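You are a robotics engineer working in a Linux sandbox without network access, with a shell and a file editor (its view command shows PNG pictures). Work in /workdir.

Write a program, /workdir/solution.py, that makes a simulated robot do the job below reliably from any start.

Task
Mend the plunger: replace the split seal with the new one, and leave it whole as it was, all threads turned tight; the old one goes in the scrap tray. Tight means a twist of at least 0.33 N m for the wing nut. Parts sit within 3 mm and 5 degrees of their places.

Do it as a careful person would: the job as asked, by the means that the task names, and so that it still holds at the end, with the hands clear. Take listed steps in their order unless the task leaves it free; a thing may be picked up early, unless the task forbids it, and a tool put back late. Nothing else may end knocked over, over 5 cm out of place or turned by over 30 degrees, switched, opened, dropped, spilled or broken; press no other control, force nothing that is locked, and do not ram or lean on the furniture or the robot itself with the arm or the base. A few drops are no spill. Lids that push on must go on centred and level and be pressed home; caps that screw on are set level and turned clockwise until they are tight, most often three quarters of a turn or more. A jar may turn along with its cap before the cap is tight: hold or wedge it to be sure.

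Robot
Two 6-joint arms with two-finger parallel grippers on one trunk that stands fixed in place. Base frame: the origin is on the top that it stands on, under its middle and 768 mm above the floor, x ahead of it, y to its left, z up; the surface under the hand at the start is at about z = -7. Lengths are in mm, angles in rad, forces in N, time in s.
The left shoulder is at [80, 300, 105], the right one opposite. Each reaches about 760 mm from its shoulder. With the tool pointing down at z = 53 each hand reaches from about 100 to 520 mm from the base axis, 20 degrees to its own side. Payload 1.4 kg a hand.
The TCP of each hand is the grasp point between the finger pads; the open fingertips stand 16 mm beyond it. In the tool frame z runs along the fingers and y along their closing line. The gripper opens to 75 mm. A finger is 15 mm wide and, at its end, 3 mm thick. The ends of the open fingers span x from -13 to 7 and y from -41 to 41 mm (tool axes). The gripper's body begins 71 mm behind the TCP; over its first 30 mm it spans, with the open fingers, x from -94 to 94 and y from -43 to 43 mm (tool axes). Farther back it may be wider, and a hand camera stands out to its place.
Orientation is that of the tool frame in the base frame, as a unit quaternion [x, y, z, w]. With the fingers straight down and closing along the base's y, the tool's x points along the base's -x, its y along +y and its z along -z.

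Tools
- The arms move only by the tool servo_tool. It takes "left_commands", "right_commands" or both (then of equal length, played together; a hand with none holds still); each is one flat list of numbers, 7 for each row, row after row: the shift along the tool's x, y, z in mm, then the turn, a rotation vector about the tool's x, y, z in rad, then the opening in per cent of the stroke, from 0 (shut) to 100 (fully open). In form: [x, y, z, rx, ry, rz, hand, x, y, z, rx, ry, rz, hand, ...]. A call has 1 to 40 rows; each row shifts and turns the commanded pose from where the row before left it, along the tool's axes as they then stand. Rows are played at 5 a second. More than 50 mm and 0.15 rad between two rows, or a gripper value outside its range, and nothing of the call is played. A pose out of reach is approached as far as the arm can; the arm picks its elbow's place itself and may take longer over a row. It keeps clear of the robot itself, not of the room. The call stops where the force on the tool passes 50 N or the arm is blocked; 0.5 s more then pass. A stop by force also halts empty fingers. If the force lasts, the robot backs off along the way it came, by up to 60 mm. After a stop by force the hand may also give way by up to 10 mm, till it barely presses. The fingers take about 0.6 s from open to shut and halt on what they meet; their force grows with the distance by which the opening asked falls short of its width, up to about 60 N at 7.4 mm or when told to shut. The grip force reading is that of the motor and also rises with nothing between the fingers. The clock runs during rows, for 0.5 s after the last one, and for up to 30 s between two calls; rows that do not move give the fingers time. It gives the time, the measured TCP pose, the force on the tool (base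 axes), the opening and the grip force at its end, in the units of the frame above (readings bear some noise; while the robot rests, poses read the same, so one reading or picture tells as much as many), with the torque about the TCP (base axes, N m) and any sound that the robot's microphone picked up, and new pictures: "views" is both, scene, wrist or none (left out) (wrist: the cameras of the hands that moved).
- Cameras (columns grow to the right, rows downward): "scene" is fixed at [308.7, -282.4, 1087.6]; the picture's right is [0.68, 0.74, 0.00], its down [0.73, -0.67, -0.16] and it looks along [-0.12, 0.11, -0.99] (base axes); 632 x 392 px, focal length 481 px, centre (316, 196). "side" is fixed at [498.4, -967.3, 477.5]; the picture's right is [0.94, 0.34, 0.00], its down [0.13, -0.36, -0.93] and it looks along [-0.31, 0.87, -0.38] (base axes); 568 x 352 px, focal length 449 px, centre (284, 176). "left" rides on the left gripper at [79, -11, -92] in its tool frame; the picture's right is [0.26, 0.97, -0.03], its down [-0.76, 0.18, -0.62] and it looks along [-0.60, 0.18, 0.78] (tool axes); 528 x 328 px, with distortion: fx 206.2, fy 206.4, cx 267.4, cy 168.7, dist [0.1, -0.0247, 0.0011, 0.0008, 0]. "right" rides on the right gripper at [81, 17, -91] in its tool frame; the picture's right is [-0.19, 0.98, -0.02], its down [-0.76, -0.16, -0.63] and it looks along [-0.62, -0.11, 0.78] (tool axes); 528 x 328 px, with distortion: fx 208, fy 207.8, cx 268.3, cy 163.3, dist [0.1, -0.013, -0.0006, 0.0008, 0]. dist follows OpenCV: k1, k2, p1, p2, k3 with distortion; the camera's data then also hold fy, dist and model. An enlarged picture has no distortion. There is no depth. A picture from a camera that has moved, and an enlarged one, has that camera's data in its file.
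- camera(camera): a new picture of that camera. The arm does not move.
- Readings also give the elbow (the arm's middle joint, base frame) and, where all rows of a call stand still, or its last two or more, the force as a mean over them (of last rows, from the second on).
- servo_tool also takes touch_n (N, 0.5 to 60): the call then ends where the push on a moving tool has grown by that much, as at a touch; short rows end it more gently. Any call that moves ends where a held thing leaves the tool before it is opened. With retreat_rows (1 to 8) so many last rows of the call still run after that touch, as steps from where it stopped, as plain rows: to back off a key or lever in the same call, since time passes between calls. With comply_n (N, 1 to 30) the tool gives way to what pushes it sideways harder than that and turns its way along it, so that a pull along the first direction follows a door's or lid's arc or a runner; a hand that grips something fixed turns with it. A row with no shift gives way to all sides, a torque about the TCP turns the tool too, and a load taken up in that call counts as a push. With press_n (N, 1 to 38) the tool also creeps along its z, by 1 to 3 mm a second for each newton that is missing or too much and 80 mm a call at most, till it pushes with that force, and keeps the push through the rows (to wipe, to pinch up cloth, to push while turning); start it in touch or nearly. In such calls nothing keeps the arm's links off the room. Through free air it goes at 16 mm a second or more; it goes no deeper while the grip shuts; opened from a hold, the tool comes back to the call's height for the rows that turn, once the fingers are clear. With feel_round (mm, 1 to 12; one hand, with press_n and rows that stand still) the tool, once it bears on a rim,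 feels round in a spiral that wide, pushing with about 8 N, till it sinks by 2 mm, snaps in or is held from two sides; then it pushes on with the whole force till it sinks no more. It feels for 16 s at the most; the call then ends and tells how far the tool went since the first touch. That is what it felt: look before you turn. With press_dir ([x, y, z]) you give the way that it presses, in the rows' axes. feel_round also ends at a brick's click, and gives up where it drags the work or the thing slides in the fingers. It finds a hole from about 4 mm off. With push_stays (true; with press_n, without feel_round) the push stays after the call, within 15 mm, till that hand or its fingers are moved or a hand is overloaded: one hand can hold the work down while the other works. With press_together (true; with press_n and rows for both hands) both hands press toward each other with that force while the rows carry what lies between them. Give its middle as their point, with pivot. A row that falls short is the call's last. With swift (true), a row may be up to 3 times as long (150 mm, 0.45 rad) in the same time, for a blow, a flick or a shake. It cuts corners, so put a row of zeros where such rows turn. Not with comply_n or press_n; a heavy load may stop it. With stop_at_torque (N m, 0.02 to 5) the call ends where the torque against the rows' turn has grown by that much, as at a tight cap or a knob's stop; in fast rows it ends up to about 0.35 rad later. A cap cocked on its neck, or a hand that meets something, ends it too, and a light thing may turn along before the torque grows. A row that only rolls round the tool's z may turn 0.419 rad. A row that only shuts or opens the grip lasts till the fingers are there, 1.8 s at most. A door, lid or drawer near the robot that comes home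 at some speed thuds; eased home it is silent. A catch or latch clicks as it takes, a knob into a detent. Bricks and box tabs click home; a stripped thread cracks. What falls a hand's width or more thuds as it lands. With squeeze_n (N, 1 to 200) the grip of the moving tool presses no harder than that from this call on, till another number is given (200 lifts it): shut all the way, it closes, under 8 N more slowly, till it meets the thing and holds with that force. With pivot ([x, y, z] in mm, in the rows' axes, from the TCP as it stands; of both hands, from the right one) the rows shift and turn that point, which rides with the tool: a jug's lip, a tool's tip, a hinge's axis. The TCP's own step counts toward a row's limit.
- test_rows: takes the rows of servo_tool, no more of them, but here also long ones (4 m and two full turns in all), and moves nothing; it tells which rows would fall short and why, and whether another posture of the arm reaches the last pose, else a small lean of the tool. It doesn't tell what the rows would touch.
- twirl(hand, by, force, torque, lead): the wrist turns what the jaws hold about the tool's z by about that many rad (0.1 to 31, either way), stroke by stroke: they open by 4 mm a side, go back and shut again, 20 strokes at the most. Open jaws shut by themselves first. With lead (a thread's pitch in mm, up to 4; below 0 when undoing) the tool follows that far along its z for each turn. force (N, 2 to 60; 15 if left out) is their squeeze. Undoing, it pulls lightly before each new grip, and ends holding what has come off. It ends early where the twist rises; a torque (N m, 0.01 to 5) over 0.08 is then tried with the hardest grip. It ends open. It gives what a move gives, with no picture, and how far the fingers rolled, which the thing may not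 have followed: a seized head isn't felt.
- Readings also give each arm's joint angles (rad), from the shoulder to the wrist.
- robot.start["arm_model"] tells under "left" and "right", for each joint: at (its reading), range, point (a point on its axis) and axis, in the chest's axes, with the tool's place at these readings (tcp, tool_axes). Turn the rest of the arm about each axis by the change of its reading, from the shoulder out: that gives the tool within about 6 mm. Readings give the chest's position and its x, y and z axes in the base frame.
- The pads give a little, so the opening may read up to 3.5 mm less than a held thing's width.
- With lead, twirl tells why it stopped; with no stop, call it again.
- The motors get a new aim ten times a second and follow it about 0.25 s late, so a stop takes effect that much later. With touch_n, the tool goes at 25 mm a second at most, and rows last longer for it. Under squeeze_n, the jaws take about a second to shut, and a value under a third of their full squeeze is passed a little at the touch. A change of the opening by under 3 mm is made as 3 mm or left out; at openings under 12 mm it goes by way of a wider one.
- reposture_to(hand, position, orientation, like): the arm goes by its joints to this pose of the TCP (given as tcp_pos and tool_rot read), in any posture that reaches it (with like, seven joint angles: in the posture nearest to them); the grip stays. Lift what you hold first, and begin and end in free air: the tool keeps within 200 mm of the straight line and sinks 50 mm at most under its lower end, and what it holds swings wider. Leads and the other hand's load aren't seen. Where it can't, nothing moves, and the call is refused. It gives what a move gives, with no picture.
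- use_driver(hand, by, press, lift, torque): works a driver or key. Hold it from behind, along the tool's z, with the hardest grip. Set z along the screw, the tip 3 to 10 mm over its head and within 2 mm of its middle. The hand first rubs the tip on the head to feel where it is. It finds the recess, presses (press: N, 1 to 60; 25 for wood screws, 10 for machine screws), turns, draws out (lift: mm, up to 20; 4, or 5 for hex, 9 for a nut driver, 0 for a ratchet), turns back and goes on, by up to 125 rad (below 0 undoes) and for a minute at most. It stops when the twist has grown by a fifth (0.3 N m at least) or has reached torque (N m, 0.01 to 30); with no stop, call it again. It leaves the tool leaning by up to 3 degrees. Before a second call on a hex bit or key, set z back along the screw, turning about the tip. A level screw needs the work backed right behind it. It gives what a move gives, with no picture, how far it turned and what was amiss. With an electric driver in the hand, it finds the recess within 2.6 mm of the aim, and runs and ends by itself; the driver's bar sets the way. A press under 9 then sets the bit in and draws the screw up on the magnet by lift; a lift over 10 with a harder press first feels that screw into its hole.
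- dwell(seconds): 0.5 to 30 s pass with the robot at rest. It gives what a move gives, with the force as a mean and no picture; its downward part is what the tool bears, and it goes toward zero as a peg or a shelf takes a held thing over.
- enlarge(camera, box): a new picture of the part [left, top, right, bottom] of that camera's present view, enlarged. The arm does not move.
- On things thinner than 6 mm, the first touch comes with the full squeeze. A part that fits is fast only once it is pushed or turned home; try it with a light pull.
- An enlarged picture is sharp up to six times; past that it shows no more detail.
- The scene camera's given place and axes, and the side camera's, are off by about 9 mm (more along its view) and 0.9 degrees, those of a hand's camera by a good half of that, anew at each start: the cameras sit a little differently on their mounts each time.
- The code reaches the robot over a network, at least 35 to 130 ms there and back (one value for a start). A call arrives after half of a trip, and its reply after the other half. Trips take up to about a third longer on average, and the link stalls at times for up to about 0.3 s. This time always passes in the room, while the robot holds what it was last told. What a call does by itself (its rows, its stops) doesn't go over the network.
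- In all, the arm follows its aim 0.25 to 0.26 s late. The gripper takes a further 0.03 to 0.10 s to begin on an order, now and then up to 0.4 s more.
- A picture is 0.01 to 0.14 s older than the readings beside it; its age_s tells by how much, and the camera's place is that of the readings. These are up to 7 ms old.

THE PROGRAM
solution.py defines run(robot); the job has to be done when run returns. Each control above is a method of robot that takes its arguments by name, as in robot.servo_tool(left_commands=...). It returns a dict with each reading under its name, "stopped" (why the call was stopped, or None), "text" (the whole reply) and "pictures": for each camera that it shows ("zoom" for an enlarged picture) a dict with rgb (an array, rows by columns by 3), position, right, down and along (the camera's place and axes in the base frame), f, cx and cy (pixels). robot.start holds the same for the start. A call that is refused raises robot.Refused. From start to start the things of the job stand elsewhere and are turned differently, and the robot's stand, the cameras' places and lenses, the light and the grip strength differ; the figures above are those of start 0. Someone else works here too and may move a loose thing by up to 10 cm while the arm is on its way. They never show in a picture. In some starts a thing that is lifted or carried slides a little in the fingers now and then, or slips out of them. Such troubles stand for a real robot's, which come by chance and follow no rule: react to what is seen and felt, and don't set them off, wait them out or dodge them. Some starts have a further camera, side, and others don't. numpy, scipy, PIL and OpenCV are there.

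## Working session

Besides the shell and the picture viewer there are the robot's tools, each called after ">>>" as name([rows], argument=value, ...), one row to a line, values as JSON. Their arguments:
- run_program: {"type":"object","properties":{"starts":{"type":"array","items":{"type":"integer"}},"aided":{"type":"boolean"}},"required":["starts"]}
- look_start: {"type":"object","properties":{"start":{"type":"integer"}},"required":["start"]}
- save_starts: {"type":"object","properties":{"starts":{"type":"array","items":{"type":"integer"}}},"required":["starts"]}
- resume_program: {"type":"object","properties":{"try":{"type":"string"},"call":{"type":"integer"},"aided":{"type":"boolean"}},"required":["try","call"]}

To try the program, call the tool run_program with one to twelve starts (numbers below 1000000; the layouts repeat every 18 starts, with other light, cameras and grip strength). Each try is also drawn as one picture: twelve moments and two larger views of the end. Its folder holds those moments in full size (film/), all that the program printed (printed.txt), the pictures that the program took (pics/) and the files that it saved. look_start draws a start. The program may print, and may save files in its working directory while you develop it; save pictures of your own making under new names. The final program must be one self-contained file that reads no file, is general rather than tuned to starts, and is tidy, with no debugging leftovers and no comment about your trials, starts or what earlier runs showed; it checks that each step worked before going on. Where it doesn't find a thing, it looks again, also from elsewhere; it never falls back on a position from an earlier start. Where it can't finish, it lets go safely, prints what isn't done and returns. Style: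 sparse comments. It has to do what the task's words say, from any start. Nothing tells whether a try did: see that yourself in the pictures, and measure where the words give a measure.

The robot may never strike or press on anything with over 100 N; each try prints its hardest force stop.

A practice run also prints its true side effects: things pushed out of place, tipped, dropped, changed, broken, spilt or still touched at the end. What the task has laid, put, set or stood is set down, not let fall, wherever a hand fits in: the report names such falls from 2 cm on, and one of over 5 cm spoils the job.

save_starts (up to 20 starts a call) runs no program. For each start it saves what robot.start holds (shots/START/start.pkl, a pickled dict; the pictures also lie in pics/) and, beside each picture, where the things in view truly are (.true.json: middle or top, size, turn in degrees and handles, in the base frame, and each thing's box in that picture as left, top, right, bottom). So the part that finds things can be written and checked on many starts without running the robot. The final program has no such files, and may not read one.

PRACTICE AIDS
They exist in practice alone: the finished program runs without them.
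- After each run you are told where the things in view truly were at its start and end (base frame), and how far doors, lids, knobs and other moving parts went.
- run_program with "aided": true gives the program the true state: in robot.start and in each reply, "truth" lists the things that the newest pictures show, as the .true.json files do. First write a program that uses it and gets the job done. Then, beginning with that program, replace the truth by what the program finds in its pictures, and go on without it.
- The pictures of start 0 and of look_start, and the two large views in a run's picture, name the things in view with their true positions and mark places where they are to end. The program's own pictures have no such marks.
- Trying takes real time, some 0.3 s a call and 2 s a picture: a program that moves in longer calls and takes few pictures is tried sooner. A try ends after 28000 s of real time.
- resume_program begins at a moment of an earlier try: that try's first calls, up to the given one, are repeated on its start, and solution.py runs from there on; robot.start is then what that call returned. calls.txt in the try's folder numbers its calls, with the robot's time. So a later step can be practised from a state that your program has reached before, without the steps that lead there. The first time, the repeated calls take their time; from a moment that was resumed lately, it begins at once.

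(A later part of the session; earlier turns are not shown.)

```bash
cd /workdir && cat src/h_eyes.py
```

```text
# ---------------------------------------------------------------- the working hand's camera

class HandCamera:
    """Measures things close up, and learns from the plunger how the arm and this camera truly stand."""

    def __init__(self, robot, bench):
        self.robot, self.bench, self.arm = robot, bench, bench.arm
        self.rough, self.mount, self.mount_met = bench.W, self.arm.mount, 0.0
        self.given_mount, self.looks, self.proportions = self.arm.mount, [], []

    def view(self, points=None, pad=0.0):
        arm = self.arm
        view = zoom(self.robot, arm.side, arm.T @ arm.mount, points, pad, fingers(arm.T, arm.width))
        keep('view', rgb=view.rgb, f=view.f, centre=view.centre, eye=view.eye, T=arm.T, w=arm.width, size=self.bench.size, W=self.bench.W, level=self.bench.level, parts=[(p.place, p.T) for p in self.bench.parts], truth=dict(self.robot.truth))  # DEBUG
        return view

    def learn_mount(self):
        """Find how the camera sits on the gripper from the fingers' outlines."""
        arm = self.arm
        view = self.view(apply(arm.T, block(1, arm.width + 10, -25, TIP)), 12)
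        view.eye, view.screens = self.given_mount, []

        def build(x):
            return fingers(view.eye @ inv(nudge(view.eye, x)), arm.width)

        x, met = locate([view], build, [3.5, 3.5, 3.5, 0.005, 0.005, 0.005], (4, 2, 1), 0.35)
        say('fingers', six(x), met)  # DEBUG
        shot('fingers', view, build(x))  # DEBUG
        if met > max(self.mount_met, 0.5):
            arm.mount = self.mount = nudge(view.eye, x)
            self.mount_met = met

    def plunger_points(self):
        bench = self.bench
        points = apply(bench.W, np.vstack([OBLONG * [60, 36, 8], OBLONG * [16, 16, 122]]) * bench.size)
        return np.vstack([points] + [bench.hull(part, bench.pose(part)) for part in bench.at(HELD)])

    def shifted(self, W, x):
        top = pose(90 * self.bench.size * Z)
        return nudge(W @ top, x) @ inv(top)

    def study(self):
        """Look at the whole plunger to learn from it. True if it was made out."""
        bench, first = self.bench, not self.looks
        if self.mount_met < 0.85:
            self.learn_mount()
        W, stack = bench.W, [bench.old, bench.follower]
        views = [self.view(self.plunger_points(), 45 if first else 16)]
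        if first:
            poses = [nudge(W, dz * Z) @ spin(a * DEG) for a in (-10, -5, 0, 5, 10) for dz in (-14, 0, 14)]
            for _, k, shift in sweep(views[0], [bench.plunger(T, []) for T in poses], 60, 5)[:1]:
                W = nudge(poses[k], shift)
        else:
            views.append(self.view(apply(W, block(40, 40, 72, 115) * bench.size), 8))

        def build(x):
            return bench.plunger(self.shifted(W, x[:6]), stack, 1 + x[6])

        spread = [6, 6, 6, 0.035, 0.035, 0.05, 0.07] if first else [4, 4, 3, 0.02, 0.02, 0.02, 0.02]
        x, met = locate(views, build, spread, within=0.8 if first else 0.5)
        say('study', six(gap(bench.W, self.shifted(W, x[:6]))), bench.size[2] * (1 + x[6]), met)  # DEBUG
        shot('study', views[0], build(x))  # DEBUG
        if met < 0.62:
            return False
        seen = inv(self.shifted(W, x[:6])) @ views[0].eye
        self.looks.append((self.arm.q, seen[:3, :3], seen[:3, 3] / bench.size[0], 2.0 if first else 1.0))
        self.proportions.append(bench.size[2] / bench.size[0] * (1 + x[6]))
        self.learn()
        return True

    def learn(self):
        """Fit the joints' offsets, the camera's mount and the plunger's place and size to all looks so far."""
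        bench, arm = self.bench, self.arm
        loose = 0.4 if self.mount_met else 3.5
        spread = np.r_[np.array([1.2, 0.8, 1, 1.4, 1.4, 2.7]) * DEG, [loose] * 3, [0.003] * 3, 20, 20, 6, 0.05, 0.05]

        def unpack(y):
            y = y * spread
            return y[:6], nudge(np.eye(4), y[6:12]) @ self.mount, nudge(self.rough, y[12:15]) @ spin(y[15]), 1 + y[16]

        def misses(y):
            offsets, mount, W, larger = unpack(y)
            return np.concatenate([gap(arm.chain.tool(q + offsets), W @ pose(p * bench.size[0] * larger, R) @ inv(mount))
                                   / [0.6, 0.6, 0.6, 0.003, 0.003, 0.004] / doubt for q, R, p, doubt in self.looks] + [y])

        solution = least_squares(misses, np.zeros(len(spread)))
        arm.offsets, arm.mount, bench.W, larger = unpack(solution.x)
        bench.size = bench.size[0] * larger * np.array([1, 1, np.median(self.proportions[1:] or self.proportions)])
        bench.level = bench.W[2, 3]
        for part in bench.at(POST):
            part.T = bench.seat(part)
        say('learnt', arm.offsets / DEG, bench.W[:3, 3], bench.size, solution.cost)  # DEBUG

    def inspect(self, part, unsure=False):
        """Measure how a part sits on the plunger, or in the hand over it.

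        Returns the plunger's pose as seen from here, and whether the part was made out."""
        bench, held = self.bench, part.place == HELD
        view = self.view(self.plunger_points(), 8)
        below = [other for other in bench.at(POST) if other is not part]
        T = bench.pose(part)
        turns = 0.15 if part is bench.nut else 0.001

        def place(x):
            return nudge(T if held else self.shifted(bench.W, x[:6]) @ inv(bench.W) @ T, x[6:])

        def build(x):
            return bench.plunger(self.shifted(bench.W, x[:6]), below) + [bench.body(part, place(x))]

        spread = [2, 2, 2, 0.01, 0.01, 0.01] + ([1.5, 0.4, 1.5, 0.02, 0.02] if held else [0.3, 0.3, 1.5, 0.01, 0.01]) + [turns]
        view.screens.append(bench.body(part, T))
        x, met = locate([view], lambda x: bench.plunger(self.shifted(bench.W, x), below), spread[:6], (3, 1.5))
        view.screens[2:] = bench.plunger(self.shifted(bench.W, x), below)
        if met < 0.6:
            shot('BADplunger', view, view.screens[2:])  # DEBUG
            raise Trouble("the plunger is not where it was")
        if held:
            T, _ = self.in_hand(view, part)
        else:
            W = self.shifted(bench.W, x)
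            rises = np.arange(0, (STUD_TOP - part.seat) * bench.size[2], 2.0) if unsure else [0]
            base = W @ (bench.seat(part) if unsure else part.T)
            T, _ = self.match(view, part, [nudge(base, dz * Z) for dz in rises], 0.8, spread[6:])
            T = bench.W @ inv(W) @ T
        del view.screens[2:]
        x = fit([view], build, spread, np.r_[x, np.zeros(6)], (0.8, 0.5))
        shot('inspect', view, build(x))  # DEBUG
        W = self.shifted(bench.W, x[:6])
        view.screens += build(x)[:-1]
        part_met = Outline(view, build(x)[-1:]).share_met()
        say('inspect', part.name, part.place, six(x[:6]), f'{met:.2f} {part_met:.2f}', 'off seat', six(gap(W @ bench.seat(part), place(x))))  # DEBUG
        if part_met > 0.6:
            part.T = inv(self.arm.T if held else W) @ place(x)
        return W, part_met > 0.6

    def match(self, view, part, poses, reach, spread, yaws=None):
        """The pose of a part within reach of one of these poses, at any yaw, and the share of its edges met."""
        bench = self.bench
        if yaws is None:
            yaws = np.arange(0, 180, 7.5) * DEG if part is bench.nut else [0]
        poses = [T @ spin(a) for T in poses for a in yaws]
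        found = [(poses[0], 0.0)]
        for _, k, shift in sweep(view, [[bench.body(part, T)] for T in poses], reach, 1.5)[:3]:
            rough = nudge(poses[k], shift)
            x, met = locate([view], lambda x: [bench.body(part, nudge(rough, x))], spread, (1.5, 0.8))
            found.append((nudge(rough, x), met))
            if met > 0.8:
                break
        return max(found, key=lambda entry: entry[1])

    def in_hand(self, view, part):
        T = self.bench.pose(part)
        spread = [1.2, 1.2, 1.5, 0.03, 0.03, 0.08 if part is self.bench.nut else 0.001]
        yaws = np.arange(-28, 29, 7) * DEG if part is self.bench.nut else [0]
        found = self.match(view, part, [T], 4, spread, yaws)
        if found[1] < 0.72:
            pads, axis = apply(self.arm.T, 10 * Z), self.arm.T[:3, 1]
            poses = [nudge(about(pads, a * DEG * axis) @ T, dz * Z) for a in range(-90, 91, 10) for dz in (0, -5)]
            found = max(found, self.match(view, part, poses, 12, np.multiply(spread, 2), yaws[::2]), key=lambda e: e[1])
        return found

    def check_grip(self, part):
        """Measure how a part sits in the hand. True if it was made out."""
        view = self.view(self.bench.hull(part, self.bench.pose(part)), 10)
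        T, met = self.in_hand(view, part)
        say('held', part.name, six(gap(np.eye(4), pose(R=DOWN) @ inv(self.arm.T) @ T)), f'{met:.2f}')  # DEBUG
        shot('held', view, [self.bench.body(part, T)])  # DEBUG
        if met > 0.6:
            part.T = inv(self.arm.T) @ T
        return met > 0.6

    def sight(self, part):
        """Measure a part that lies about where it is thought to. True if it was made out."""
        bench = self.bench
        view = self.view([bench.middle(part, part.T)], 52)
        view.screens += bench.plunger(bench.W, bench.at(POST))
        spread = [2, 2, 3, 0.015, 0.015, 0.08 if part is bench.nut else 0.001]
        T, met = self.match(view, part, [part.T], 35, spread)
        say('sight', part.name, T[:3, 3], six(gap(part.T, T)), f'{met:.2f}')  # DEBUG
        shot('sight', view, [bench.body(part, T)])  # DEBUG
        if met > 0.6:
            part.put(LYING, T)
        return met > 0.6

    def sight_tray(self):
        bench = self.bench
        view = self.view(bench.tray_corners(), 30)
        view.screens += bench.plunger(bench.W, bench.at(POST)) + [bench.body(p, bench.pose(p)) for p in bench.at(HELD)]

        def build(x):
            return [Body(TRAY, nudge(bench.tray, x[:3]) @ spin(x[3]), bench.tray_size * (1 + x[4:]))]

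        x, met = locate([view], build, [10, 10, 3, 0.03, 0.02, 0.02, 0.08], (8, 4), 2)
        say('sight tray', x, met)  # DEBUG
        shot('sighttray', view, build(x))  # DEBUG
        if met > 0.65:
            bench.tray = nudge(bench.tray, x[:3]) @ spin(x[3])
        return met > 0.65
```

```bash
cd /workdir && cat src/i_job.py
```

```text
# ---------------------------------------------------------------- the job

ROLLS = np.arange(-105, 106, 15) * DEG
HALF_STROKE = 90 * DEG
SQUEEZE = 40.0
TIGHT = 0.6


class Job:
    def __init__(self, robot):
        self.robot, self.bench = robot, Bench(robot)
        self.planner, self.scene = Planner(self.bench), Scene(robot, self.bench)
        self.arm = self.camera = None

    # ------------------------------------------------------------ finding things

    def survey(self):
        """Find the plunger, the tray and the new seal from above, moving the arms out of the view as needed."""
        bench, scene = self.bench, self.scene
        for attempt in range(7):
            if bench.tray is None:
                scene.find_tray()
            if bench.W is None:
                scene.find_plunger()
            if bench.W is not None and bench.new.place == LOST:
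                scene.find_new_seal()
            if attempt and bench.tray is not None and bench.new.place != LOST:
                break
            middle = scene.middle if bench.W is None else bench.W[:3, 3]
            unseen = scene.whole.ground(bench.level)[::4, ::4][(scene.whole.hidden if attempt < 4 else scene.latest)[::4, ::4]]
            unseen = unseen[np.linalg.norm(unseen - middle, axis=1) < 260 + 40 * attempt]
            arms = sorted(bench.arms, key=lambda arm: arm.radius(middle))[::-1 if attempt % 3 == 2 else 1]
            if len(unseen) and any(self.planner.stand_aside(arm, unseen, scene.eye, 20) for arm in arms[:attempt + 1]):
                scene.refresh()
        if bench.W is None or bench.tray is None:
            raise Trouble("the plunger or the scrap tray is nowhere to be seen")

    def calibrate(self):
        bench, planner = self.bench, self.planner
        self.arm = arm = bench.arm = min(bench.arms, key=lambda arm: arm.radius(bench.W[:3, 3]))
        self.camera, arm.opening = HandCamera(self.robot, bench), STROKE
        self.make_room(bench.W[:3, 3])
        inward = unit((arm.foot - bench.W[:3, 3]) * [1, 1, 0])
        for wish in (0, 75, -75, 0, 40, -40, 90, -90):
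            before, known = bench.W, len(self.camera.looks)
            back = 0 if known else np.clip(arm.radius(bench.W[:3, 3]) - 170, 0, 40)
            tips = bench.W[:3, 3] + back * inward + (121 * bench.size[2] + 7 if known else HIGH) * Z
            options = [(arm.upright(tips, roll), 15 * abs(roll / DEG - wish)) for roll in ROLLS]
            planner.travel(arm, planner.choose(arm, options, skip=["plunger"]), ["plunger"] if known else [])
            if self.camera.study():
                self.scene.align(bench.W @ inv(before))
            if len(self.camera.looks) == 4:
                return
        raise Trouble("the hand camera cannot make the plunger out")

    def make_room(self, place):
        for arm in self.bench.arms:
            if arm is not self.arm:
                self.planner.stand_aside(arm, place[None], pose(place + 1000 * Z), 150)

    def seek(self, part):
        raise Trouble(f"the {part.name} is nowhere to be seen")

    # ------------------------------------------------------------ taking things

    def grasp(self, part, T, roll):
        """The tool's pose for a part that stands at T."""
        return self.arm.upright(T[:3, 3] + part.grip * self.bench.size * Z, roll)

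    def wing_roll(self, near):
        """The roll nearest to this one that puts the pads beside the nut's wings."""
        T = self.bench.pose(self.bench.nut)
        return near + wrap(heading(T) - self.arm.chain.bearing(T[:3, 3]) - near, np.pi)

    def close_on(self, part, squeeze=SQUEEZE):
        arm, width = self.arm, part.width * self.bench.size[0]
        arm.jaws(0, squeeze_n=squeeze)
        if not width - 6 < arm.width < width + 2.5:
            self.let_go(part)
            self.rise(25)
            raise Trouble(f"the fingers missed the {part.name}")

    def let_go(self, part):
        self.arm.jaws(min(max(part.width, 44) * self.bench.size[0] + 14, STROKE))

    def rise(self, by, step=6.0):
        return self.arm.move(nudge(self.arm.goal, by * Z), step)

    def over_post(self, wish=0.0):
        """Bring the empty hand to just above the plunger."""
        arm, bench = self.arm, self.bench
        tips = bench.W[:3, 3] + ((130 if bench.nut.place == POST else STUD_TOP) * bench.size[2] + 6) * Z
        near = norm((apply(arm.T, TIP * Z) - tips)[:2]) < 12
        if near:
            self.rise(max(tips[2] - apply(arm.goal, TIP * Z)[2], 0))
        arm.opening = STROKE
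        options = [(arm.upright(tips, roll), 3 * abs(roll - wish) / DEG) for roll in ROLLS]
        self.planner.travel(arm, self.planner.choose(arm, options, (-45, 0, 15), ["plunger"]), ["plunger"] * near)

    def take(self, part):
        """Get a part into the hand, from wherever it is."""
        if part.place == LOST:
            self.seek(part)
        if part.place == POST:
            self.unscrew() if part is self.bench.nut else self.pull_off(part)
        elif part.place == LYING:
            self.pick_up(part)

    def pull_off(self, part):
        arm = self.arm
        self.over_post()
        W, there = self.camera.inspect(part)
        if not there:
            part.put(LOST, self.bench.pose(part))
            raise Trouble(f"the {part.name} is not on the plunger")
        arm.settle(self.grasp(part, W @ part.T, arm.roll(arm.goal)))
        self.close_on(part)
        self.lift_off(part, W)

    def lift_off(self, part, W):
        arm, bench = self.arm, self.bench
        part.put(HELD, inv(arm.T) @ W @ part.T)
        clear = bench.level + STUD_TOP * bench.size[2] + 8
        for _ in range(3):
            missing = clear - bench.pose(part)[2, 3]
            if missing < 3 or self.rise(min(missing, 55 - (arm.goal - arm.T)[2, 3]), 3):
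                break
        self.confirm(part)
        if bench.pose(part)[2, 3] < clear - 6:
            raise Trouble(f"the {part.name} does not come off")

    def confirm(self, part):
        if self.arm.width < 3 or not self.camera.check_grip(part):
            raise Trouble(f"the {part.name} is not in the fingers as it should be")

    def pick_up(self, part):
        arm, bench, planner = self.arm, self.bench, self.planner
        above = (part.height - part.grip) * bench.size[2] + 14
        self.make_room(part.T[:3, 3])
        arm.opening = min(part.width * bench.size[0] + 18, STROKE)
        for look in range(4):
            rolls = ROLLS
            if part is bench.nut:
                rolls = self.wing_roll(0) + np.array([0, -180, 180]) * DEG
            options = [(self.grasp(part, part.T, roll), (abs(roll) + 3 * bool(look) * abs(roll - arm.roll(arm.T))) / DEG)
                       for roll in rolls]
            T = planner.choose(arm, options, (0, above), [part.name])
            way = gap(arm.T, arm.eased(nudge(T, above * Z)))
            if look and norm(way[:2]) < 15 and norm(way[3:]) < 20 * DEG:
                break
            planner.travel(arm, nudge(T, above * Z))
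            if not self.camera.sight(part):
                part.place = LOST
                raise Trouble(f"the {part.name} is not where it was")
        arm.move(nudge(T, (above - 8) * Z))
        arm.settle(T)
        self.close_on(part)
        part.put(HELD, inv(arm.T) @ part.T)
        self.rise(25)
        self.confirm(part)

    # ------------------------------------------------------------ putting things down

    def holding_poses(self, part, foot):
        """Tool poses that hold a part upright with its foot at that place, with a cost for the roll."""
        upright = self.arm.upright(foot)
        square = levelled(upright @ part.T)[:3, :3]
        return [(pose(foot, rot(Z * roll) @ square) @ inv(part.T), abs(roll) / DEG) for roll in ROLLS]

    def lag(self):
        return (self.arm.T - self.arm.goal)[2, 3]

    def lower(self, T):
        """Go down to about T, till what is held bears on something."""
        arm = self.arm
        stop = arm.move(nudge(T, 7 * Z), 6)
        if not stop:
            arm.settle(nudge(T, 7 * Z), 2)
        for depth in (3, 7, 11, 15, 20, 26):
            before = arm.T[2, 3]
            stop = stop or arm.move(nudge(T, -depth * Z), 2.5)
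            if stop:
                raise Trouble(f"the hand was stopped ({stop})")
            if before - arm.T[2, 3] < 1 and self.lag() > 4:
                self.rise(self.lag() - 1.5)
                return
        self.rise(50)
        raise Trouble("nothing is there to set it on")

    def park(self, part):
        """Set the held part down on a bare piece of the bench."""
        arm, bench, planner = self.arm, self.bench, self.planner
        places = np.array([arm.foot + [r * np.cos(a), r * np.sin(a), bench.level]
                           for r in range(190, 421, 20) for a in np.arange(-100, 101, 4) * DEG])
        room = np.min([self.scene.room(places)] + [solid.distance(places + 8 * Z) for solid in bench.solids()], axis=0)
        costs = (0.3 * np.maximum(95 - room, 0) ** 2 + 0.5 * np.linalg.norm(places - bench.W[:3, 3], axis=1)
                 + np.abs(np.linalg.norm(places - arm.foot, axis=1) - 270))
        options = [(T, cost + costs[k]) for k in np.argsort(costs)[:36:3] if room[k] > 35
                   for T, cost in self.holding_poses(part, places[k])[1::3]]
        T = planner.choose(arm, options, (0, 30))
        say('park room', room[np.argsort(costs)[:36:3]])  # DEBUG
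        planner.travel(arm, nudge(T, 25 * Z))
        self.release(part, T)

    def release(self, part, T):
        arm, bench = self.arm, self.bench
        T = arm.eased(T)
        self.lower(nudge(T, ((T @ part.T)[2, 3] - bench.hull(part, T @ part.T)[:, 2].min()) * Z))
        part.put(LYING, levelled(bench.pose(part)))
        arm.jaws(min(arm.width + 12, STROKE))
        self.rise((part.height - part.grip) * bench.size[2] + 22)
        if not self.camera.sight(part):
            part.place = LOST
            raise Trouble(f"the {part.name} did not stay where it was put")

    def scrap(self, part):
        arm, bench, planner = self.arm, self.bench, self.planner
        self.make_room(bench.tray[:3, 3])
        for look in range(2):
            long_side = bench.tray[:3, int(np.argmax(bench.tray_size[:2] * [128, 106]))]
            options = [(T, cost + 150 * (1 - abs(T[:3, 1] @ long_side)) + 5 * look * norm(gap(arm.T, arm.eased(T))[3:]) / DEG)
                       for T, cost in self.holding_poses(part, bench.tray[:3, 3] + 3 * Z)]
            T = planner.choose(arm, options, (0, 55), ["tray"])
            planner.travel(arm, nudge(T, (48 if look else 70) * Z), ["tray"] * look)
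            if not look and not self.camera.sight_tray():
                raise Trouble("the scrap tray is not where it was")
        self.release(part, T)

    # ------------------------------------------------------------ the post and its thread

    def centre_over_stud(self, part, wish):
        """Hold a part level just above the stud. Returns the plunger's pose as seen from there."""
        arm, bench = self.arm, self.bench
        top = STUD_TOP * bench.size * Z
        options = [(T, 3 * abs(wrap(arm.roll(T) - wish)) / DEG) for T, _ in self.holding_poses(part, apply(bench.W, top))]
        T = self.planner.choose(arm, options, ((part.seat - STUD_TOP) * bench.size[2], 8), ["plunger"])
        self.planner.travel(arm, nudge(T, 10 * Z))
        for _ in range(4):
            W, there = self.camera.inspect(part)
            if not there:
                raise Trouble(f"the {part.name} is not in the fingers as it should be")
            now = bench.pose(part)
            wanted = pose(apply(W, top) + 3 * Z, levelled(now)[:3, :3])
            miss = gap(now, wanted)
            arm.settle(wanted @ inv(part.T), 0.5)
            if norm(miss[:2]) < 2.5 and norm(miss[3:]) < 4 * DEG:
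                return W
        raise Trouble(f"the {part.name} cannot be centred")

    def push_home(self, part, W):
        """Push the held part down the post till it stops on its seat."""
        arm, bench = self.arm, self.bench
        seat = (W @ bench.seat(part))[2, 3]
        stop = self.rise(seat - bench.pose(part)[2, 3] - 3, 3)
        while not stop and self.lag() < 42:
            before = arm.T[2, 3]
            stop = self.rise(-6, 3)
            above = bench.pose(part)[2, 3] - seat
            if above < -2 or (above < 1 and before - arm.T[2, 3] < 0.8):
                break
        say('pushed', bench.pose(part)[2, 3] - seat, self.lag(), arm.force)  # DEBUG
        part.put(POST, nudge(bench.seat(part), max(bench.pose(part)[2, 3] - seat, 0) * Z))
        self.rise(self.lag() - 2)
        self.let_go(part)

    def fit_on(self, part):
        arm, bench = self.arm, self.bench
        if part.place != POST:
            self.take(part)
            self.push_home(part, self.centre_over_stud(part, 0))
        for _ in range(3):
            self.over_post(arm.roll(arm.goal))
            W, there = self.camera.inspect(part, unsure=True)
            if not there:
                part.put(LOST, bench.pose(part))
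                break
            if gap(bench.seat(part), part.T)[2] < 1.3:
                return
            arm.settle(self.grasp(part, W @ part.T, arm.roll(arm.goal)))
            self.close_on(part, 60)
            part.put(HELD, inv(arm.T) @ W @ part.T)
            self.push_home(part, W)
        raise Trouble(f"the {part.name} is not on its seat")

    def twist(self, roll, lift=0.0, rate=0.13, **options):
        """Roll the hand about the stud. With the nut in its grip it follows the thread, pulling by lift."""
        arm, bench, nut = self.arm, self.bench, self.bench.nut
        first, before = arm.roll(arm.goal), arm.roll(arm.T)
        lead = PITCH * bench.size[2] / (2 * np.pi) * (arm.opening == 0)
        axis = bench.W @ pose(nut.T[2, 3] * Z)
        rolls = np.linspace(first, roll, int(abs(roll - first) / rate) + 2)[1:]
        stop = arm.follow([arm.eased(self.grasp(nut, nudge(axis, (lift + lead * (r - before)) * Z), r)) for r in rolls],
                          **options)
        if lead:
            turned = arm.roll(arm.T) - before
            nut.T = nudge(nut.T, [0, 0, lead * turned, 0, 0, turned])
        return stop

    def grip_nut(self, start, squeeze):
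        """With the open hand about the nut, go back to near a stroke's start and take the nut by its hub."""
        arm, bench, nut = self.arm, self.bench, self.bench.nut
        near = start - np.sign(start) * 78 * DEG
        self.twist(self.wing_roll(near))
        W, there = self.camera.inspect(nut)
        if not there and not self.camera.inspect(nut, unsure=True)[1]:
            nut.put(LOST, bench.pose(nut))
            raise Trouble("the wing nut is not on the stud")
        if abs(self.wing_roll(near) - arm.roll(arm.goal)) > 20 * DEG:
            self.twist(self.wing_roll(near))
            W = bench.W
        arm.settle(self.grasp(nut, W @ pose(nut.T[2, 3] * Z), self.wing_roll(near)), 1)
        self.close_on(nut, squeeze)

    def reach_nut(self):
        nut = self.bench.nut
        self.over_post()
        if not self.camera.inspect(nut, unsure=True)[1]:
            nut.put(LOST, self.bench.pose(nut))
            raise Trouble("the wing nut is not on the stud")

    def comes_off(self, pull):
        """Pull lightly on the gripped nut. True, with the nut raised, if no thread holds it."""
        arm, nut = self.arm, self.bench.nut
        before, goal = arm.T[2, 3], nudge(arm.goal, self.lag() * Z)
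        arm.move(nudge(goal, pull * Z), 5)
        say('pull', pull, arm.T[2, 3] - before)  # DEBUG
        if arm.T[2, 3] - before > 2 + pull / 12:
            nut.T = nudge(nut.T, (arm.T[2, 3] - before) * Z)
            return True
        arm.move(goal)
        return False

    def unscrew(self):
        bench, nut = self.bench, self.bench.nut
        self.reach_nut()
        first = nut.T[2, 3]
        for stroke in range(28):
            self.grip_nut(-HALF_STROKE, 60 if stroke < 2 else SQUEEZE)
            idle = max((stroke - 2) * PITCH * bench.size[2] / 2 - (nut.T[2, 3] - first), 0)
            self.twist(HALF_STROKE, 1.5)
            if self.comes_off(min(8 + 6 * idle, 25)):
                self.lift_off(nut, bench.W)
                return
            self.let_go(nut)
        raise Trouble("the wing nut does not come off")

    def start_thread(self):
        arm, bench, nut = self.arm, self.bench, self.bench.nut
        W = self.centre_over_stud(nut, 105 * DEG)
        self.rise(-11, 2)
        depth = apply(W, STUD_TOP * bench.size * Z)[2] - bench.pose(nut)[2, 3]
        say('nut entered', depth, self.lag())  # DEBUG
        if depth < 0.8:
            self.rise(20)
            raise Trouble("the wing nut does not go onto the stud")
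        goal, foot = nudge(arm.goal, (self.lag() - 4) * Z), bench.pose(nut)[:3, 3]
        turns = np.linspace(0, -HALF_STROKE - arm.roll(goal), 30)[1:]
        arm.follow([arm.eased(about(foot, a * Z) @ goal) for a in turns], stop_at_torque=0.3)
        nut.put(POST, inv(W) @ bench.pose(nut))
        if self.comes_off(8):  # DEBUG
            say('NOT CAUGHT'); self.rise(-12, 2); self.rise(self.lag() - 1); nut.T[2, 3] = STUD_TOP * bench.size[2] - depth  # DEBUG
        self.rise(self.lag() - 1)
        self.let_go(nut)

    def screw_on(self):
        arm, bench, nut = self.arm, self.bench, self.bench.nut
        if nut.place == POST:
            self.reach_nut()
        else:
            self.take(nut)
            self.start_thread()
        running = [0.0]
        for _ in range(28):
            self.grip_nut(HALF_STROKE, 60)
            left = gap(bench.seat(nut), nut.T)[2]
            if self.twist(-HALF_STROKE, -1.5, 0.13 if left > 1.6 else 0.04, stop_at_torque=0.3):
                if self.tighten(np.median(running)):
                    break
            else:
                running.append(arm.torque[2])
            self.let_go(nut)
        else:
            raise Trouble("the wing nut does not get tight")
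        self.let_go(nut)
        self.reach_nut()
        if gap(bench.seat(nut), nut.T)[2] > 2:
            raise Trouble("the wing nut is tight short of its seat")

    def tighten(self, running):
        """Turn on in small steps. True once the nut bears the tightening torque beyond the running one."""
        arm = self.arm
        while arm.roll(arm.goal) > -HALF_STROKE - 12 * DEG:
            self.twist(arm.roll(arm.goal) - (1.2 if arm.torque[2] - running > 0.25 else 2.5) * DEG, -1)
            if arm.torque[2] - running > TIGHT:
                self.twist(arm.roll(arm.T) - 0.5 * DEG)
                return True
        self.twist(arm.roll(arm.T) - 0.5 * DEG)
        return False

    # ------------------------------------------------------------ the steps

    def set_aside(self, part):
        self.take(part)
        self.park(part)

    def discard(self, part):
        self.take(part)
        self.scrap(part)

    def withdraw(self):
        bench = self.bench
        self.planner.stand_aside(self.arm, bench.W[None, :3, 3], nudge(bench.W, 1000 * Z), 90)


def run(robot):
    robot = Spy(robot)  # DEBUG
    job = Job(robot)
    bench = job.bench
    steps = [("find the things", job.survey),
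             ("measure the plunger", job.calibrate),
             ("take the wing nut off", lambda: job.set_aside(bench.nut)),
             ("take the follower off", lambda: job.set_aside(bench.follower)),
             ("put the split seal in the scrap tray", lambda: job.discard(bench.old)),
             ("fit the new seal", lambda: job.fit_on(bench.new)),
             ("put the follower back", lambda: job.fit_on(bench.follower)),
             ("screw the wing nut tight", job.screw_on),
             ("withdraw the hand", job.withdraw)]
    for k, (name, step) in enumerate(steps):
        say('STEP', name)  # DEBUG
        try:
            step()
        except Trouble as trouble:
            print(f"Not done: {name}. Reason: {trouble}.")
            return
```

```bash
cd /workdir && cat tools/lg.sh tools/mk.sh tools/lib.py tools/sub.py tools/montage.py; ls runs/012_start14 runs/012_start10 runs/012_start16; sh tools/lg.sh 012_start14 1 60 260
```

```text
# usage: lg.sh rundir from to  (compact log between call numbers)
awk -v a=$2 -v b=$3 '/^   #/{n=substr($1,2)+0} n>=a&&n<=b' /workdir/runs/$1/log.txt | sed -E "s/ t=[0-9]+ / /; s/<[a-z_<>]+ n=[0-9]+//; s/ \| [-0-9. ]+\] F/] F/; s/ T=\[ *[^ ]+ +[^ ]+ +([^] ]+) *\]/ Tz=\1/; s/\{'name.*'yaw': ([-0-9.]+).*'foot_top_z': (\[[^]]*\]).*/ yaw \1 \2/; s/([0-9]\.[0-9]{2})[0-9]+/\1/g; s/ +/ /g" | cut -c1-${4:-170}
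cd /workdir; cat src/a0_debug.py src/[a-z]_*.py "$@" > solution.py; python3 -m py_compile solution.py
import sys,glob,time,pickle; sys.path[:0]=['/workdir/tools','/workdir/exp']
from logs import load; from montage import montage; from truths import truth,start
for _f in sorted(glob.glob('/workdir/src/*.py')): exec(compile(open(_f).read(),_f,'exec'))
np.set_printoptions(precision=2, suppress=True, linewidth=200)
def kept(run):
    out=[]
    with open(f'/workdir/runs/{run}/keep.pkl','rb') as f:
        try:
            while 1: out.append(pickle.load(f))
        except EOFError: return out
class Fake:
    def __init__(s,n): s.start=start(n)
def sub(f,old,new,n=1):
    f='/workdir/src/'+f if '/' not in f else f
    s=open(f).read(); assert s.count(old)>=1,('missing',f,old[:60]); assert n==0 or s.count(old)==n,('count',s.count(old),f,old[:60]); open(f,'w').write(s.replace(old,new))
def swap(f,a,b,new):
    """replace from marker a up to (not incl.) marker b"""
    f='/workdir/src/'+f if '/' not in f else f
    s=open(f).read(); i=s.index(a); j=s.index(b,i+1) if b else len(s); open(f,'w').write(s[:i]+new+s[j:])
import sys
from PIL import Image, ImageDraw
def montage(paths, out, cols=2, scale=1.0, labels=None):
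    ims=[Image.open(p).convert('RGB') if isinstance(p,str) else (p if isinstance(p,Image.Image) else Image.fromarray(p)) for p in paths]
    ims=[i.resize((int(i.width*scale),int(i.height*scale)),Image.LANCZOS) for i in ims]
    w=max(i.width for i in ims);h=max(i.height for i in ims)
    rows=(len(ims)+cols-1)//cols
    M=Image.new('RGB',(w*cols,h*rows))
    d=ImageDraw.Draw(M)
    for k,i in enumerate(ims):
        M.paste(i,((k%cols)*w,(k//cols)*h))
        lab=labels[k] if labels else ('/'.join(paths[k].replace('/pics','').split('/')[-2:]) if isinstance(paths[k],str) else str(k))
        d.text(((k%cols)*w+3,(k//cols)*h+2),lab,fill=(0,255,255))
    M.save(out)
if __name__=='__main__':
    montage(sys.argv[4:],sys.argv[1],int(sys.argv[2]),float(sys.argv[3]))
runs/012_start10:
bare.png
calls.txt
film
film.png
keep.pkl
log.txt
pics
printed.txt
solution.py
v001_1_scene.jpg
v002_2_tray.jpg
v003_3_plunger.jpg
v004_4_seal.jpg
v005_5_seal.jpg
v006_9_scene.jpg
v007_13_fingers.jpg
v008_14_study.jpg
v009_19_study.jpg
v010_24_study.jpg
v011_29_study.jpg
v012_34_inspect.jpg
v013_36_inspect.jpg
v014_45_inspect.jpg
v015_53_inspect.jpg
v016_61_inspect.jpg
v017_69_inspect.jpg
v018_77_inspect.jpg
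v019_86_inspect.jpg
v020_94_inspect.jpg
v021_102_inspect.jpg
v022_110_inspect.jpg
v023_118_inspect.jpg
v024_124_held.jpg
v025_135_sight.jpg
v026_139_inspect.jpg

runs/012_start14:
calls.txt
film
film.png
log.txt
pics
printed.txt
solution.py
v001_1_scene.jpg
v002_2_tray.jpg
v003_3_plunger.jpg
v004_4_seal.jpg
v005_5_seal.jpg
v006_9_scene.jpg

runs/012_start16:
bare.png
calls.txt
film
film.png
keep.pkl
log.txt
pics
printed.txt
solution.py
v001_1_scene.jpg
v002_2_tray.jpg
v003_3_plunger.jpg
v004_4_seal.jpg
v005_8_fingers.jpg
v006_9_study.jpg
v007_14_study.jpg
v008_19_study.jpg
v009_24_study.jpg
v010_29_inspect.jpg
v011_31_inspect.jpg
v012_40_inspect.jpg
v013_49_inspect.jpg
v014_57_inspect.jpg
v015_66_inspect.jpg
v016_75_inspect.jpg
v017_85_inspect.jpg
v018_94_inspect.jpg
v019_102_inspect.jpg
v020_110_inspect.jpg
v021_118_inspect.jpg
v022_123_held.jpg
v023_134_sight.jpg
v024_138_inspect.jpg
v025_143_held.jpg
v026_154_sight.jpg
v027_158_inspect.jpg
v028_164_held.jpg
v029_171_sighttray.jpg
 #8 travel p=[ 159.1 -571.6 179. ] roll=0 err=[0.2 0.2 2.0] F=[ 0. 1.5 -1.2] Tz=0.03 w=75.0 g=0.0 
leaflet 0.88 [429.22 -76.9 -1.4 422.64 0.38 219.16]
STEP measure the plunger
```

```bash
cd /workdir && grep -v '^   #' runs/012_start10/log.txt | cut -c1-220; tail -12 runs/012_start10/log.txt | cut -c1-260
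```

```text
leaflet 0.8536724307191709 [ 450.12 -122.68   -0.84  434.95    0.38  246.48]
STEP find the things
tray [199.17  72.58  -4.  ] [130.74 112.99  25.03] 1.0
plunger [ 269.06 -166.77   -4.  ] 0.936358736930491 0.9213134386120966 0.8577545603543627 0.7623574144486692
new seal [215.62 552.72  -4.  ] [-3.84  2.02 -0.  ] 0.22857142857142856
new seal [ 340.91 -244.59   -4.  ] [-0.3   0.05 -0.  ] 0.9941860465116279
choose [ 213.21 -428.56  177.  ] 0 547 38
travel [ 212.78 -428.2   176.99] 90 15
leaflet 0.8492975327988456 [ 450.37 -123.46   -0.84  433.19    0.38  243.48]
STEP measure the plunger
choose [ 235.33 -188.26  177.  ] 0 50 15
travel [ 234.86 -188.56  176.99] 84 14
fingers [0.5 4.6 -0.1 | -0.1 0.0 -0.1] 0.9473684210526315
study [23.1 22.4 3.3 | 1.5 0.4 -0.5] 0.9454890558795722 0.8448275862068966
learnt [ 0.06 -0.05  0.26  0.26  1.37 -0.29] [ 293.76 -153.1    -2.44] [0.94 0.94 0.95] 1.6186896471049255
choose [ 293.76 -153.1   135.15] 75 0 15
travel [ 293.76 -153.1   135.15] 78 13
study [1.2 1.4 -0.3 | 0.4 -0.7 0.1] 0.9619076077319102 0.801354401805869
learnt [ 0.04 -0.09  0.41  0.74  1.36 -0.27] [ 291.32 -154.45   -2.7 ] [0.94 0.94 0.96] 3.56072350032204
choose [ 291.32 -154.45  136.58] -75 0 15
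travel [ 291.32 -154.45  136.58] 150 25
study [-1.0 -1.0 -0.8 | 0.2 -0.1 -0.2] 0.9625438194891891 0.8071428571428572
learnt [ 0.18 -0.1   0.38  0.86  1.36  0.63] [ 289.92 -154.66   -1.92] [0.93 0.93 0.96] 4.623141007234144
choose [ 289.92 -154.66  137.  ] 0 0 15
travel [ 289.92 -154.66  137.  ] 78 13
study [-1.1 0.0 -0.5 | 0.2 -0.1 -0.0] 0.9643452911363078 0.8143459915611815
learnt [ 0.17 -0.43  0.45  1.17  1.38  0.59] [ 288.25 -155.73   -1.66] [0.94 0.94 0.96] 6.862053831259712
STEP take the wing nut off
choose [ 288.25 -155.73  145.46] 0 0 15
travel [ 288.25 -155.73  145.46] 12 2
inspect wing nut on the post [0.3 -0.5 0.1 | 0.2 -0.1 -0.2] 0.85 0.85 off seat [-0.6 -0.2 2.7 | -0.1 -0.6 159.3]
inspect wing nut on the post [0.2 0.2 -0.6 | 0.2 0.1 -0.0] 0.87 0.78 off seat [-0.3 1.6 3.7 | 0.6 -1.0 158.6]
pull 8 0.35572721062513324
inspect wing nut on the post [0.1 0.0 -0.5 | 0.1 0.3 -0.1] 0.84 0.87 off seat [-0.8 2.0 5.3 | -0.1 0.3 -12.9]
pull 8 0.3521016330882816
inspect wing nut on the post [0.3 -0.0 -0.3 | 0.0 0.1 0.0] 0.85 0.80 off seat [-1.0 2.7 6.4 | 0.2 -0.5 167.9]
pull 8 0.1232742850423989
inspect wing nut on the post [0.1 0.6 -0.4 | 0.2 0.0 0.0] 0.85 0.78 off seat [-0.9 2.5 6.9 | -0.0 0.2 -12.7]
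pull 8 0.4711459956042461
inspect wing nut on the post [0.1 0.3 -0.5 | 0.2 0.0 -0.0] 0.87 0.70 off seat [-1.1 3.2 8.4 | -0.1 -0.9 167.5]
pull 8 0.368925334762352
inspect wing nut on the post [0.2 0.3 -0.2 | 0.0 0.0 0.0] 0.86 0.73 off seat [-1.1 3.1 9.0 | -0.0 0.0 -12.3]
pull 8 0.553299093122888
inspect wing nut on the post [0.0 0.5 -0.3 | 0.0 0.1 0.1] 0.86 0.76 off seat [-1.1 2.9 9.6 | 0.1 -0.5 167.6]
pull 8 0.20843237354689848
inspect wing nut on the post [0.1 0.2 -0.5 | 0.2 0.0 0.2] 0.86 0.80 off seat [-0.9 2.9 10.1 | -0.2 -0.9 167.4]
pull 8 0.03422795945525081
inspect wing nut on the post [0.1 0.3 -0.2 | 0.1 0.1 0.1] 0.85 0.77 off seat [-1.0 2.7 10.7 | 0.0 0.2 -12.4]
pull 8 0.37364256868677614
inspect wing nut on the post [0.1 0.3 -0.3 | 0.1 0.1 0.1] 0.85 0.78 off seat [-0.9 2.6 11.2 | 0.2 -0.4 168.0]
pull 8 0.534246158542274
inspect wing nut on the post [0.1 0.1 -0.2 | 0.2 0.1 0.1] 0.87 0.80 off seat [-0.9 2.4 11.7 | 0.3 0.4 -12.5]
pull 8 5.9226888563285485
held wing nut [-1.9 0.5 -19.2 | -1.2 0.2 -179.5] 0.96
choose [ 325.58 -356.92   17.55] 0 304 60
park room [ 90.38  96.23  84.5   93.13  81.35  98.41  91.96 110.54 106.96  78.13 125.46  85.67]
travel [ 325.58 -356.92   42.55] 132 22
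sight wing nut [ 325.34 -357.45   -2.66] [0.8 -0.9 -1.2 | -0.3 0.0 0.1] 0.92
STEP take the follower off
choose [ 288.25 -155.73  125.25] 0 0 15
travel [ 288.25 -155.73  125.25] 102 17
inspect follower on the post [-0.5 0.2 -0.3 | 0.2 -0.0 0.1] 0.91 0.90 off seat [-0.1 -0.1 0.8 | -0.2 -0.3 -0.0]
   #134 t=239 rise<release n=7 p=[ 324.9 -357.2   52. ] roll=0 err=[-0.7 -0.2 -2.6 | 0.2 0.7 0.1] F=[-0.6  0.7 -1.1] T=[ 0.01 -0.03  0.03] w=29.2 g=0.1   
sight wing nut [ 325.34 -357.45   -2.66] [0.8 -0.9 -1.2 | -0.3 0.0 0.1] 0.92
STEP take the follower off
choose [ 288.25 -155.73  125.25] 0 0 15
travel [ 288.25 -155.73  125.25] 102 17
   #138 t=244 travel<over_post n=17 p=[ 287.7 -157.   123.9] roll=0 err=[-0.7 -1.2 -1.3 | 0.1 -0.1 0.1] F=[-0.2 -1.1 -0.2] T=[ 0.01 -0.03  0.02] w=75.0 g=0.1   
inspect follower on the post [-0.5 0.2 -0.3 | 0.2 -0.0 0.1] 0.91 0.90 off seat [-0.1 -0.1 0.8 | -0.2 -0.3 -0.0]
   #140 t=246 settle<pull_off n=3 p=[ 288.  -156.1   98.4] roll=0 err=[0.3 -0.3 2.1 | 0.1 -0.1 -0.1] F=[ 0.4 -0.4  0.9] T=[-0.02  0.01 -0.01] w=75.0 g=0.0   
   #141 t=246 settle<pull_off n=1 p=[ 288.2 -155.7   96.4] roll=-0 err=[0.4 0.0 0.0 | 0.1 -0.1 -0.3] F=[-1.8 -0.1 -0.7] T=[ 0.02  0.02 -0.03] w=75.0 g=0.0   
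   #142 t=248 jaws<close_on n=2 p=[ 287.8 -155.6   94.5] roll=-0 err=[0.0 0.1 -1.9 | -0.2 0.3 -0.1] F=[ 0.9 -0.7  0. ] T=[ 0.02  0.02 -0.02] w=50.5 g=36.0 {'squeeze_n': 40.0}  
   #143 t=249 jaws<let_go n=2 p=[ 287.9 -155.7   94.5] roll=-0 err=[0.1 0.0 -1.9 | -0.2 0.3 -0.1] F=[ 0.  -0.2 -0.2] T=[0.01 0.02 0.  ] w=55.5 g=0.0   
   #144 t=251 rise<close_on n=5 p=[ 287.9 -155.5  116.9] roll=-0 err=[0.1 0.2 -4.5 | -0.4 0.6 -0.1] F=[-0.7 -0.6 -0.6] T=[ 0.02 -0.01  0.02] w=55.5 g=0.0   
```

```bash
cd /workdir && cat runs/012_start14/log.txt | cut -c1-200; tail -22 runs/012_start14/calls.txt | cut -c1-250; grep -v '^   #' runs/012_start16/log.txt | tail -22 | cut -c1-200; python3 tools/montage.py /tmp/m.png 2 1 runs/012_start14/v006_9_scene.jpg runs/012_start14/v003_3_plunger.jpg runs/012_start16/v029_171_sighttray.jpg runs/012_start10/v018_77_inspect.jpg
```

```text
leaflet 0.8399824380184133 [428.66 -76.84  -1.4  421.22   0.38 223.51]
STEP find the things
tray [149.8   77.69  -4.  ] [124.9   97.65  24.94] 0.96875
plunger [212.12 -70.42  -4.  ] 0.8495153228658451 0.895230388506307 0.8675828362903456 0.8568738229755178
new seal [638.63 332.03  -4.  ] [-1.54  0.01  0.  ] 0.4596774193548387
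new seal [ 206.71 -244.68   -4.  ] [ 0.18 -0.76  0.  ] 1.0
choose [ 159.29 -572.51  177.  ] 0 649 38
travel [ 159.   -571.72  176.98] 302 38
   #8 t=11 travel<stand_aside n=38 p=[ 159.1 -571.6  179. ] roll=0 err=[0.2 0.2 2.0 | -0.4 -0.2 0.2] F=[ 0.   1.5 -1.2] T=[-0.01  0.01  0.03] w=75.0 g=0.0   
leaflet 0.8861428820767157 [429.22 -76.9   -1.4  422.64   0.38 219.16]
STEP measure the plunger
3 0.8 s enlarge
4 1.7 s enlarge
5 2.0 s enlarge
6 2.3 s test_rows
7 2.4 s test_rows
8 10.6 s servo_tool
9 10.6 s enlarge
10 11.0 s test_rows
11 11.0 s test_rows
12 11.1 s test_rows
13 11.1 s test_rows
14 11.2 s test_rows
15 11.2 s test_rows
16 11.3 s test_rows
17 11.3 s test_rows
18 11.4 s test_rows
19 11.4 s test_rows
20 11.5 s test_rows
21 11.5 s test_rows
22 11.6 s test_rows
23 11.6 s test_rows
24 11.7 s test_rows
park room [89.86 90.36 79.   86.19 78.93 76.7  83.12 80.38 82.36 78.49 76.7  73.94]
travel [ 321.03 -225.48   42.17] 132 22
sight wing nut [ 321.34 -224.47   -5.9 ] [1.6 0.1 -1.0 | -0.1 0.2 0.3] 0.81
STEP take the follower off
choose [254.14 -28.99 126.89] 0 0 15
travel [254.14 -28.99 126.89] 90 15
inspect follower on the post [-0.9 -0.5 -0.4 | -0.1 0.0 0.1] 0.89 0.89 off seat [-0.1 -0.1 0.5 | 0.2 0.1 -0.0]
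held follower [0.0 0.1 -29.4 | 0.1 -0.3 39.0] 0.88
choose [115.74 -76.71  26.53] 0 333 60
park room [86.06 84.08 76.31 75.77 93.11 77.76 69.46 66.77 83.94 70.34 62.17 66.84]
travel [115.74 -76.71  51.53] 98 16
sight follower [115.69 -75.19  -1.78] [0.1 0.3 0.4 | 0.4 0.4 0.0] 0.91
STEP put the split seal in the scrap tray
choose [254.14 -28.99 126.89] 0 0 15
travel [254.14 -28.99 126.89] 66 11
inspect split seal on the post [-0.4 -0.7 -0.4 | -0.0 -0.0 -0.0] 0.87 0.95 off seat [0.3 0.7 0.2 | -0.6 -1.0 -0.0]
held split seal [-1.4 -0.6 -17.9 | -2.4 1.1 38.9] 0.96
choose [213.31 428.56 178.11] 0 297 38
travel [212.88 428.2  178.1 ] 102 17
choose [285.71 227.37  18.03] -105 756 15
travel [283.99 223.34  87.22] 138 23
sight tray [ 1.95 20.6   0.72 -0.    0.01 -0.    0.01] 0.575
```

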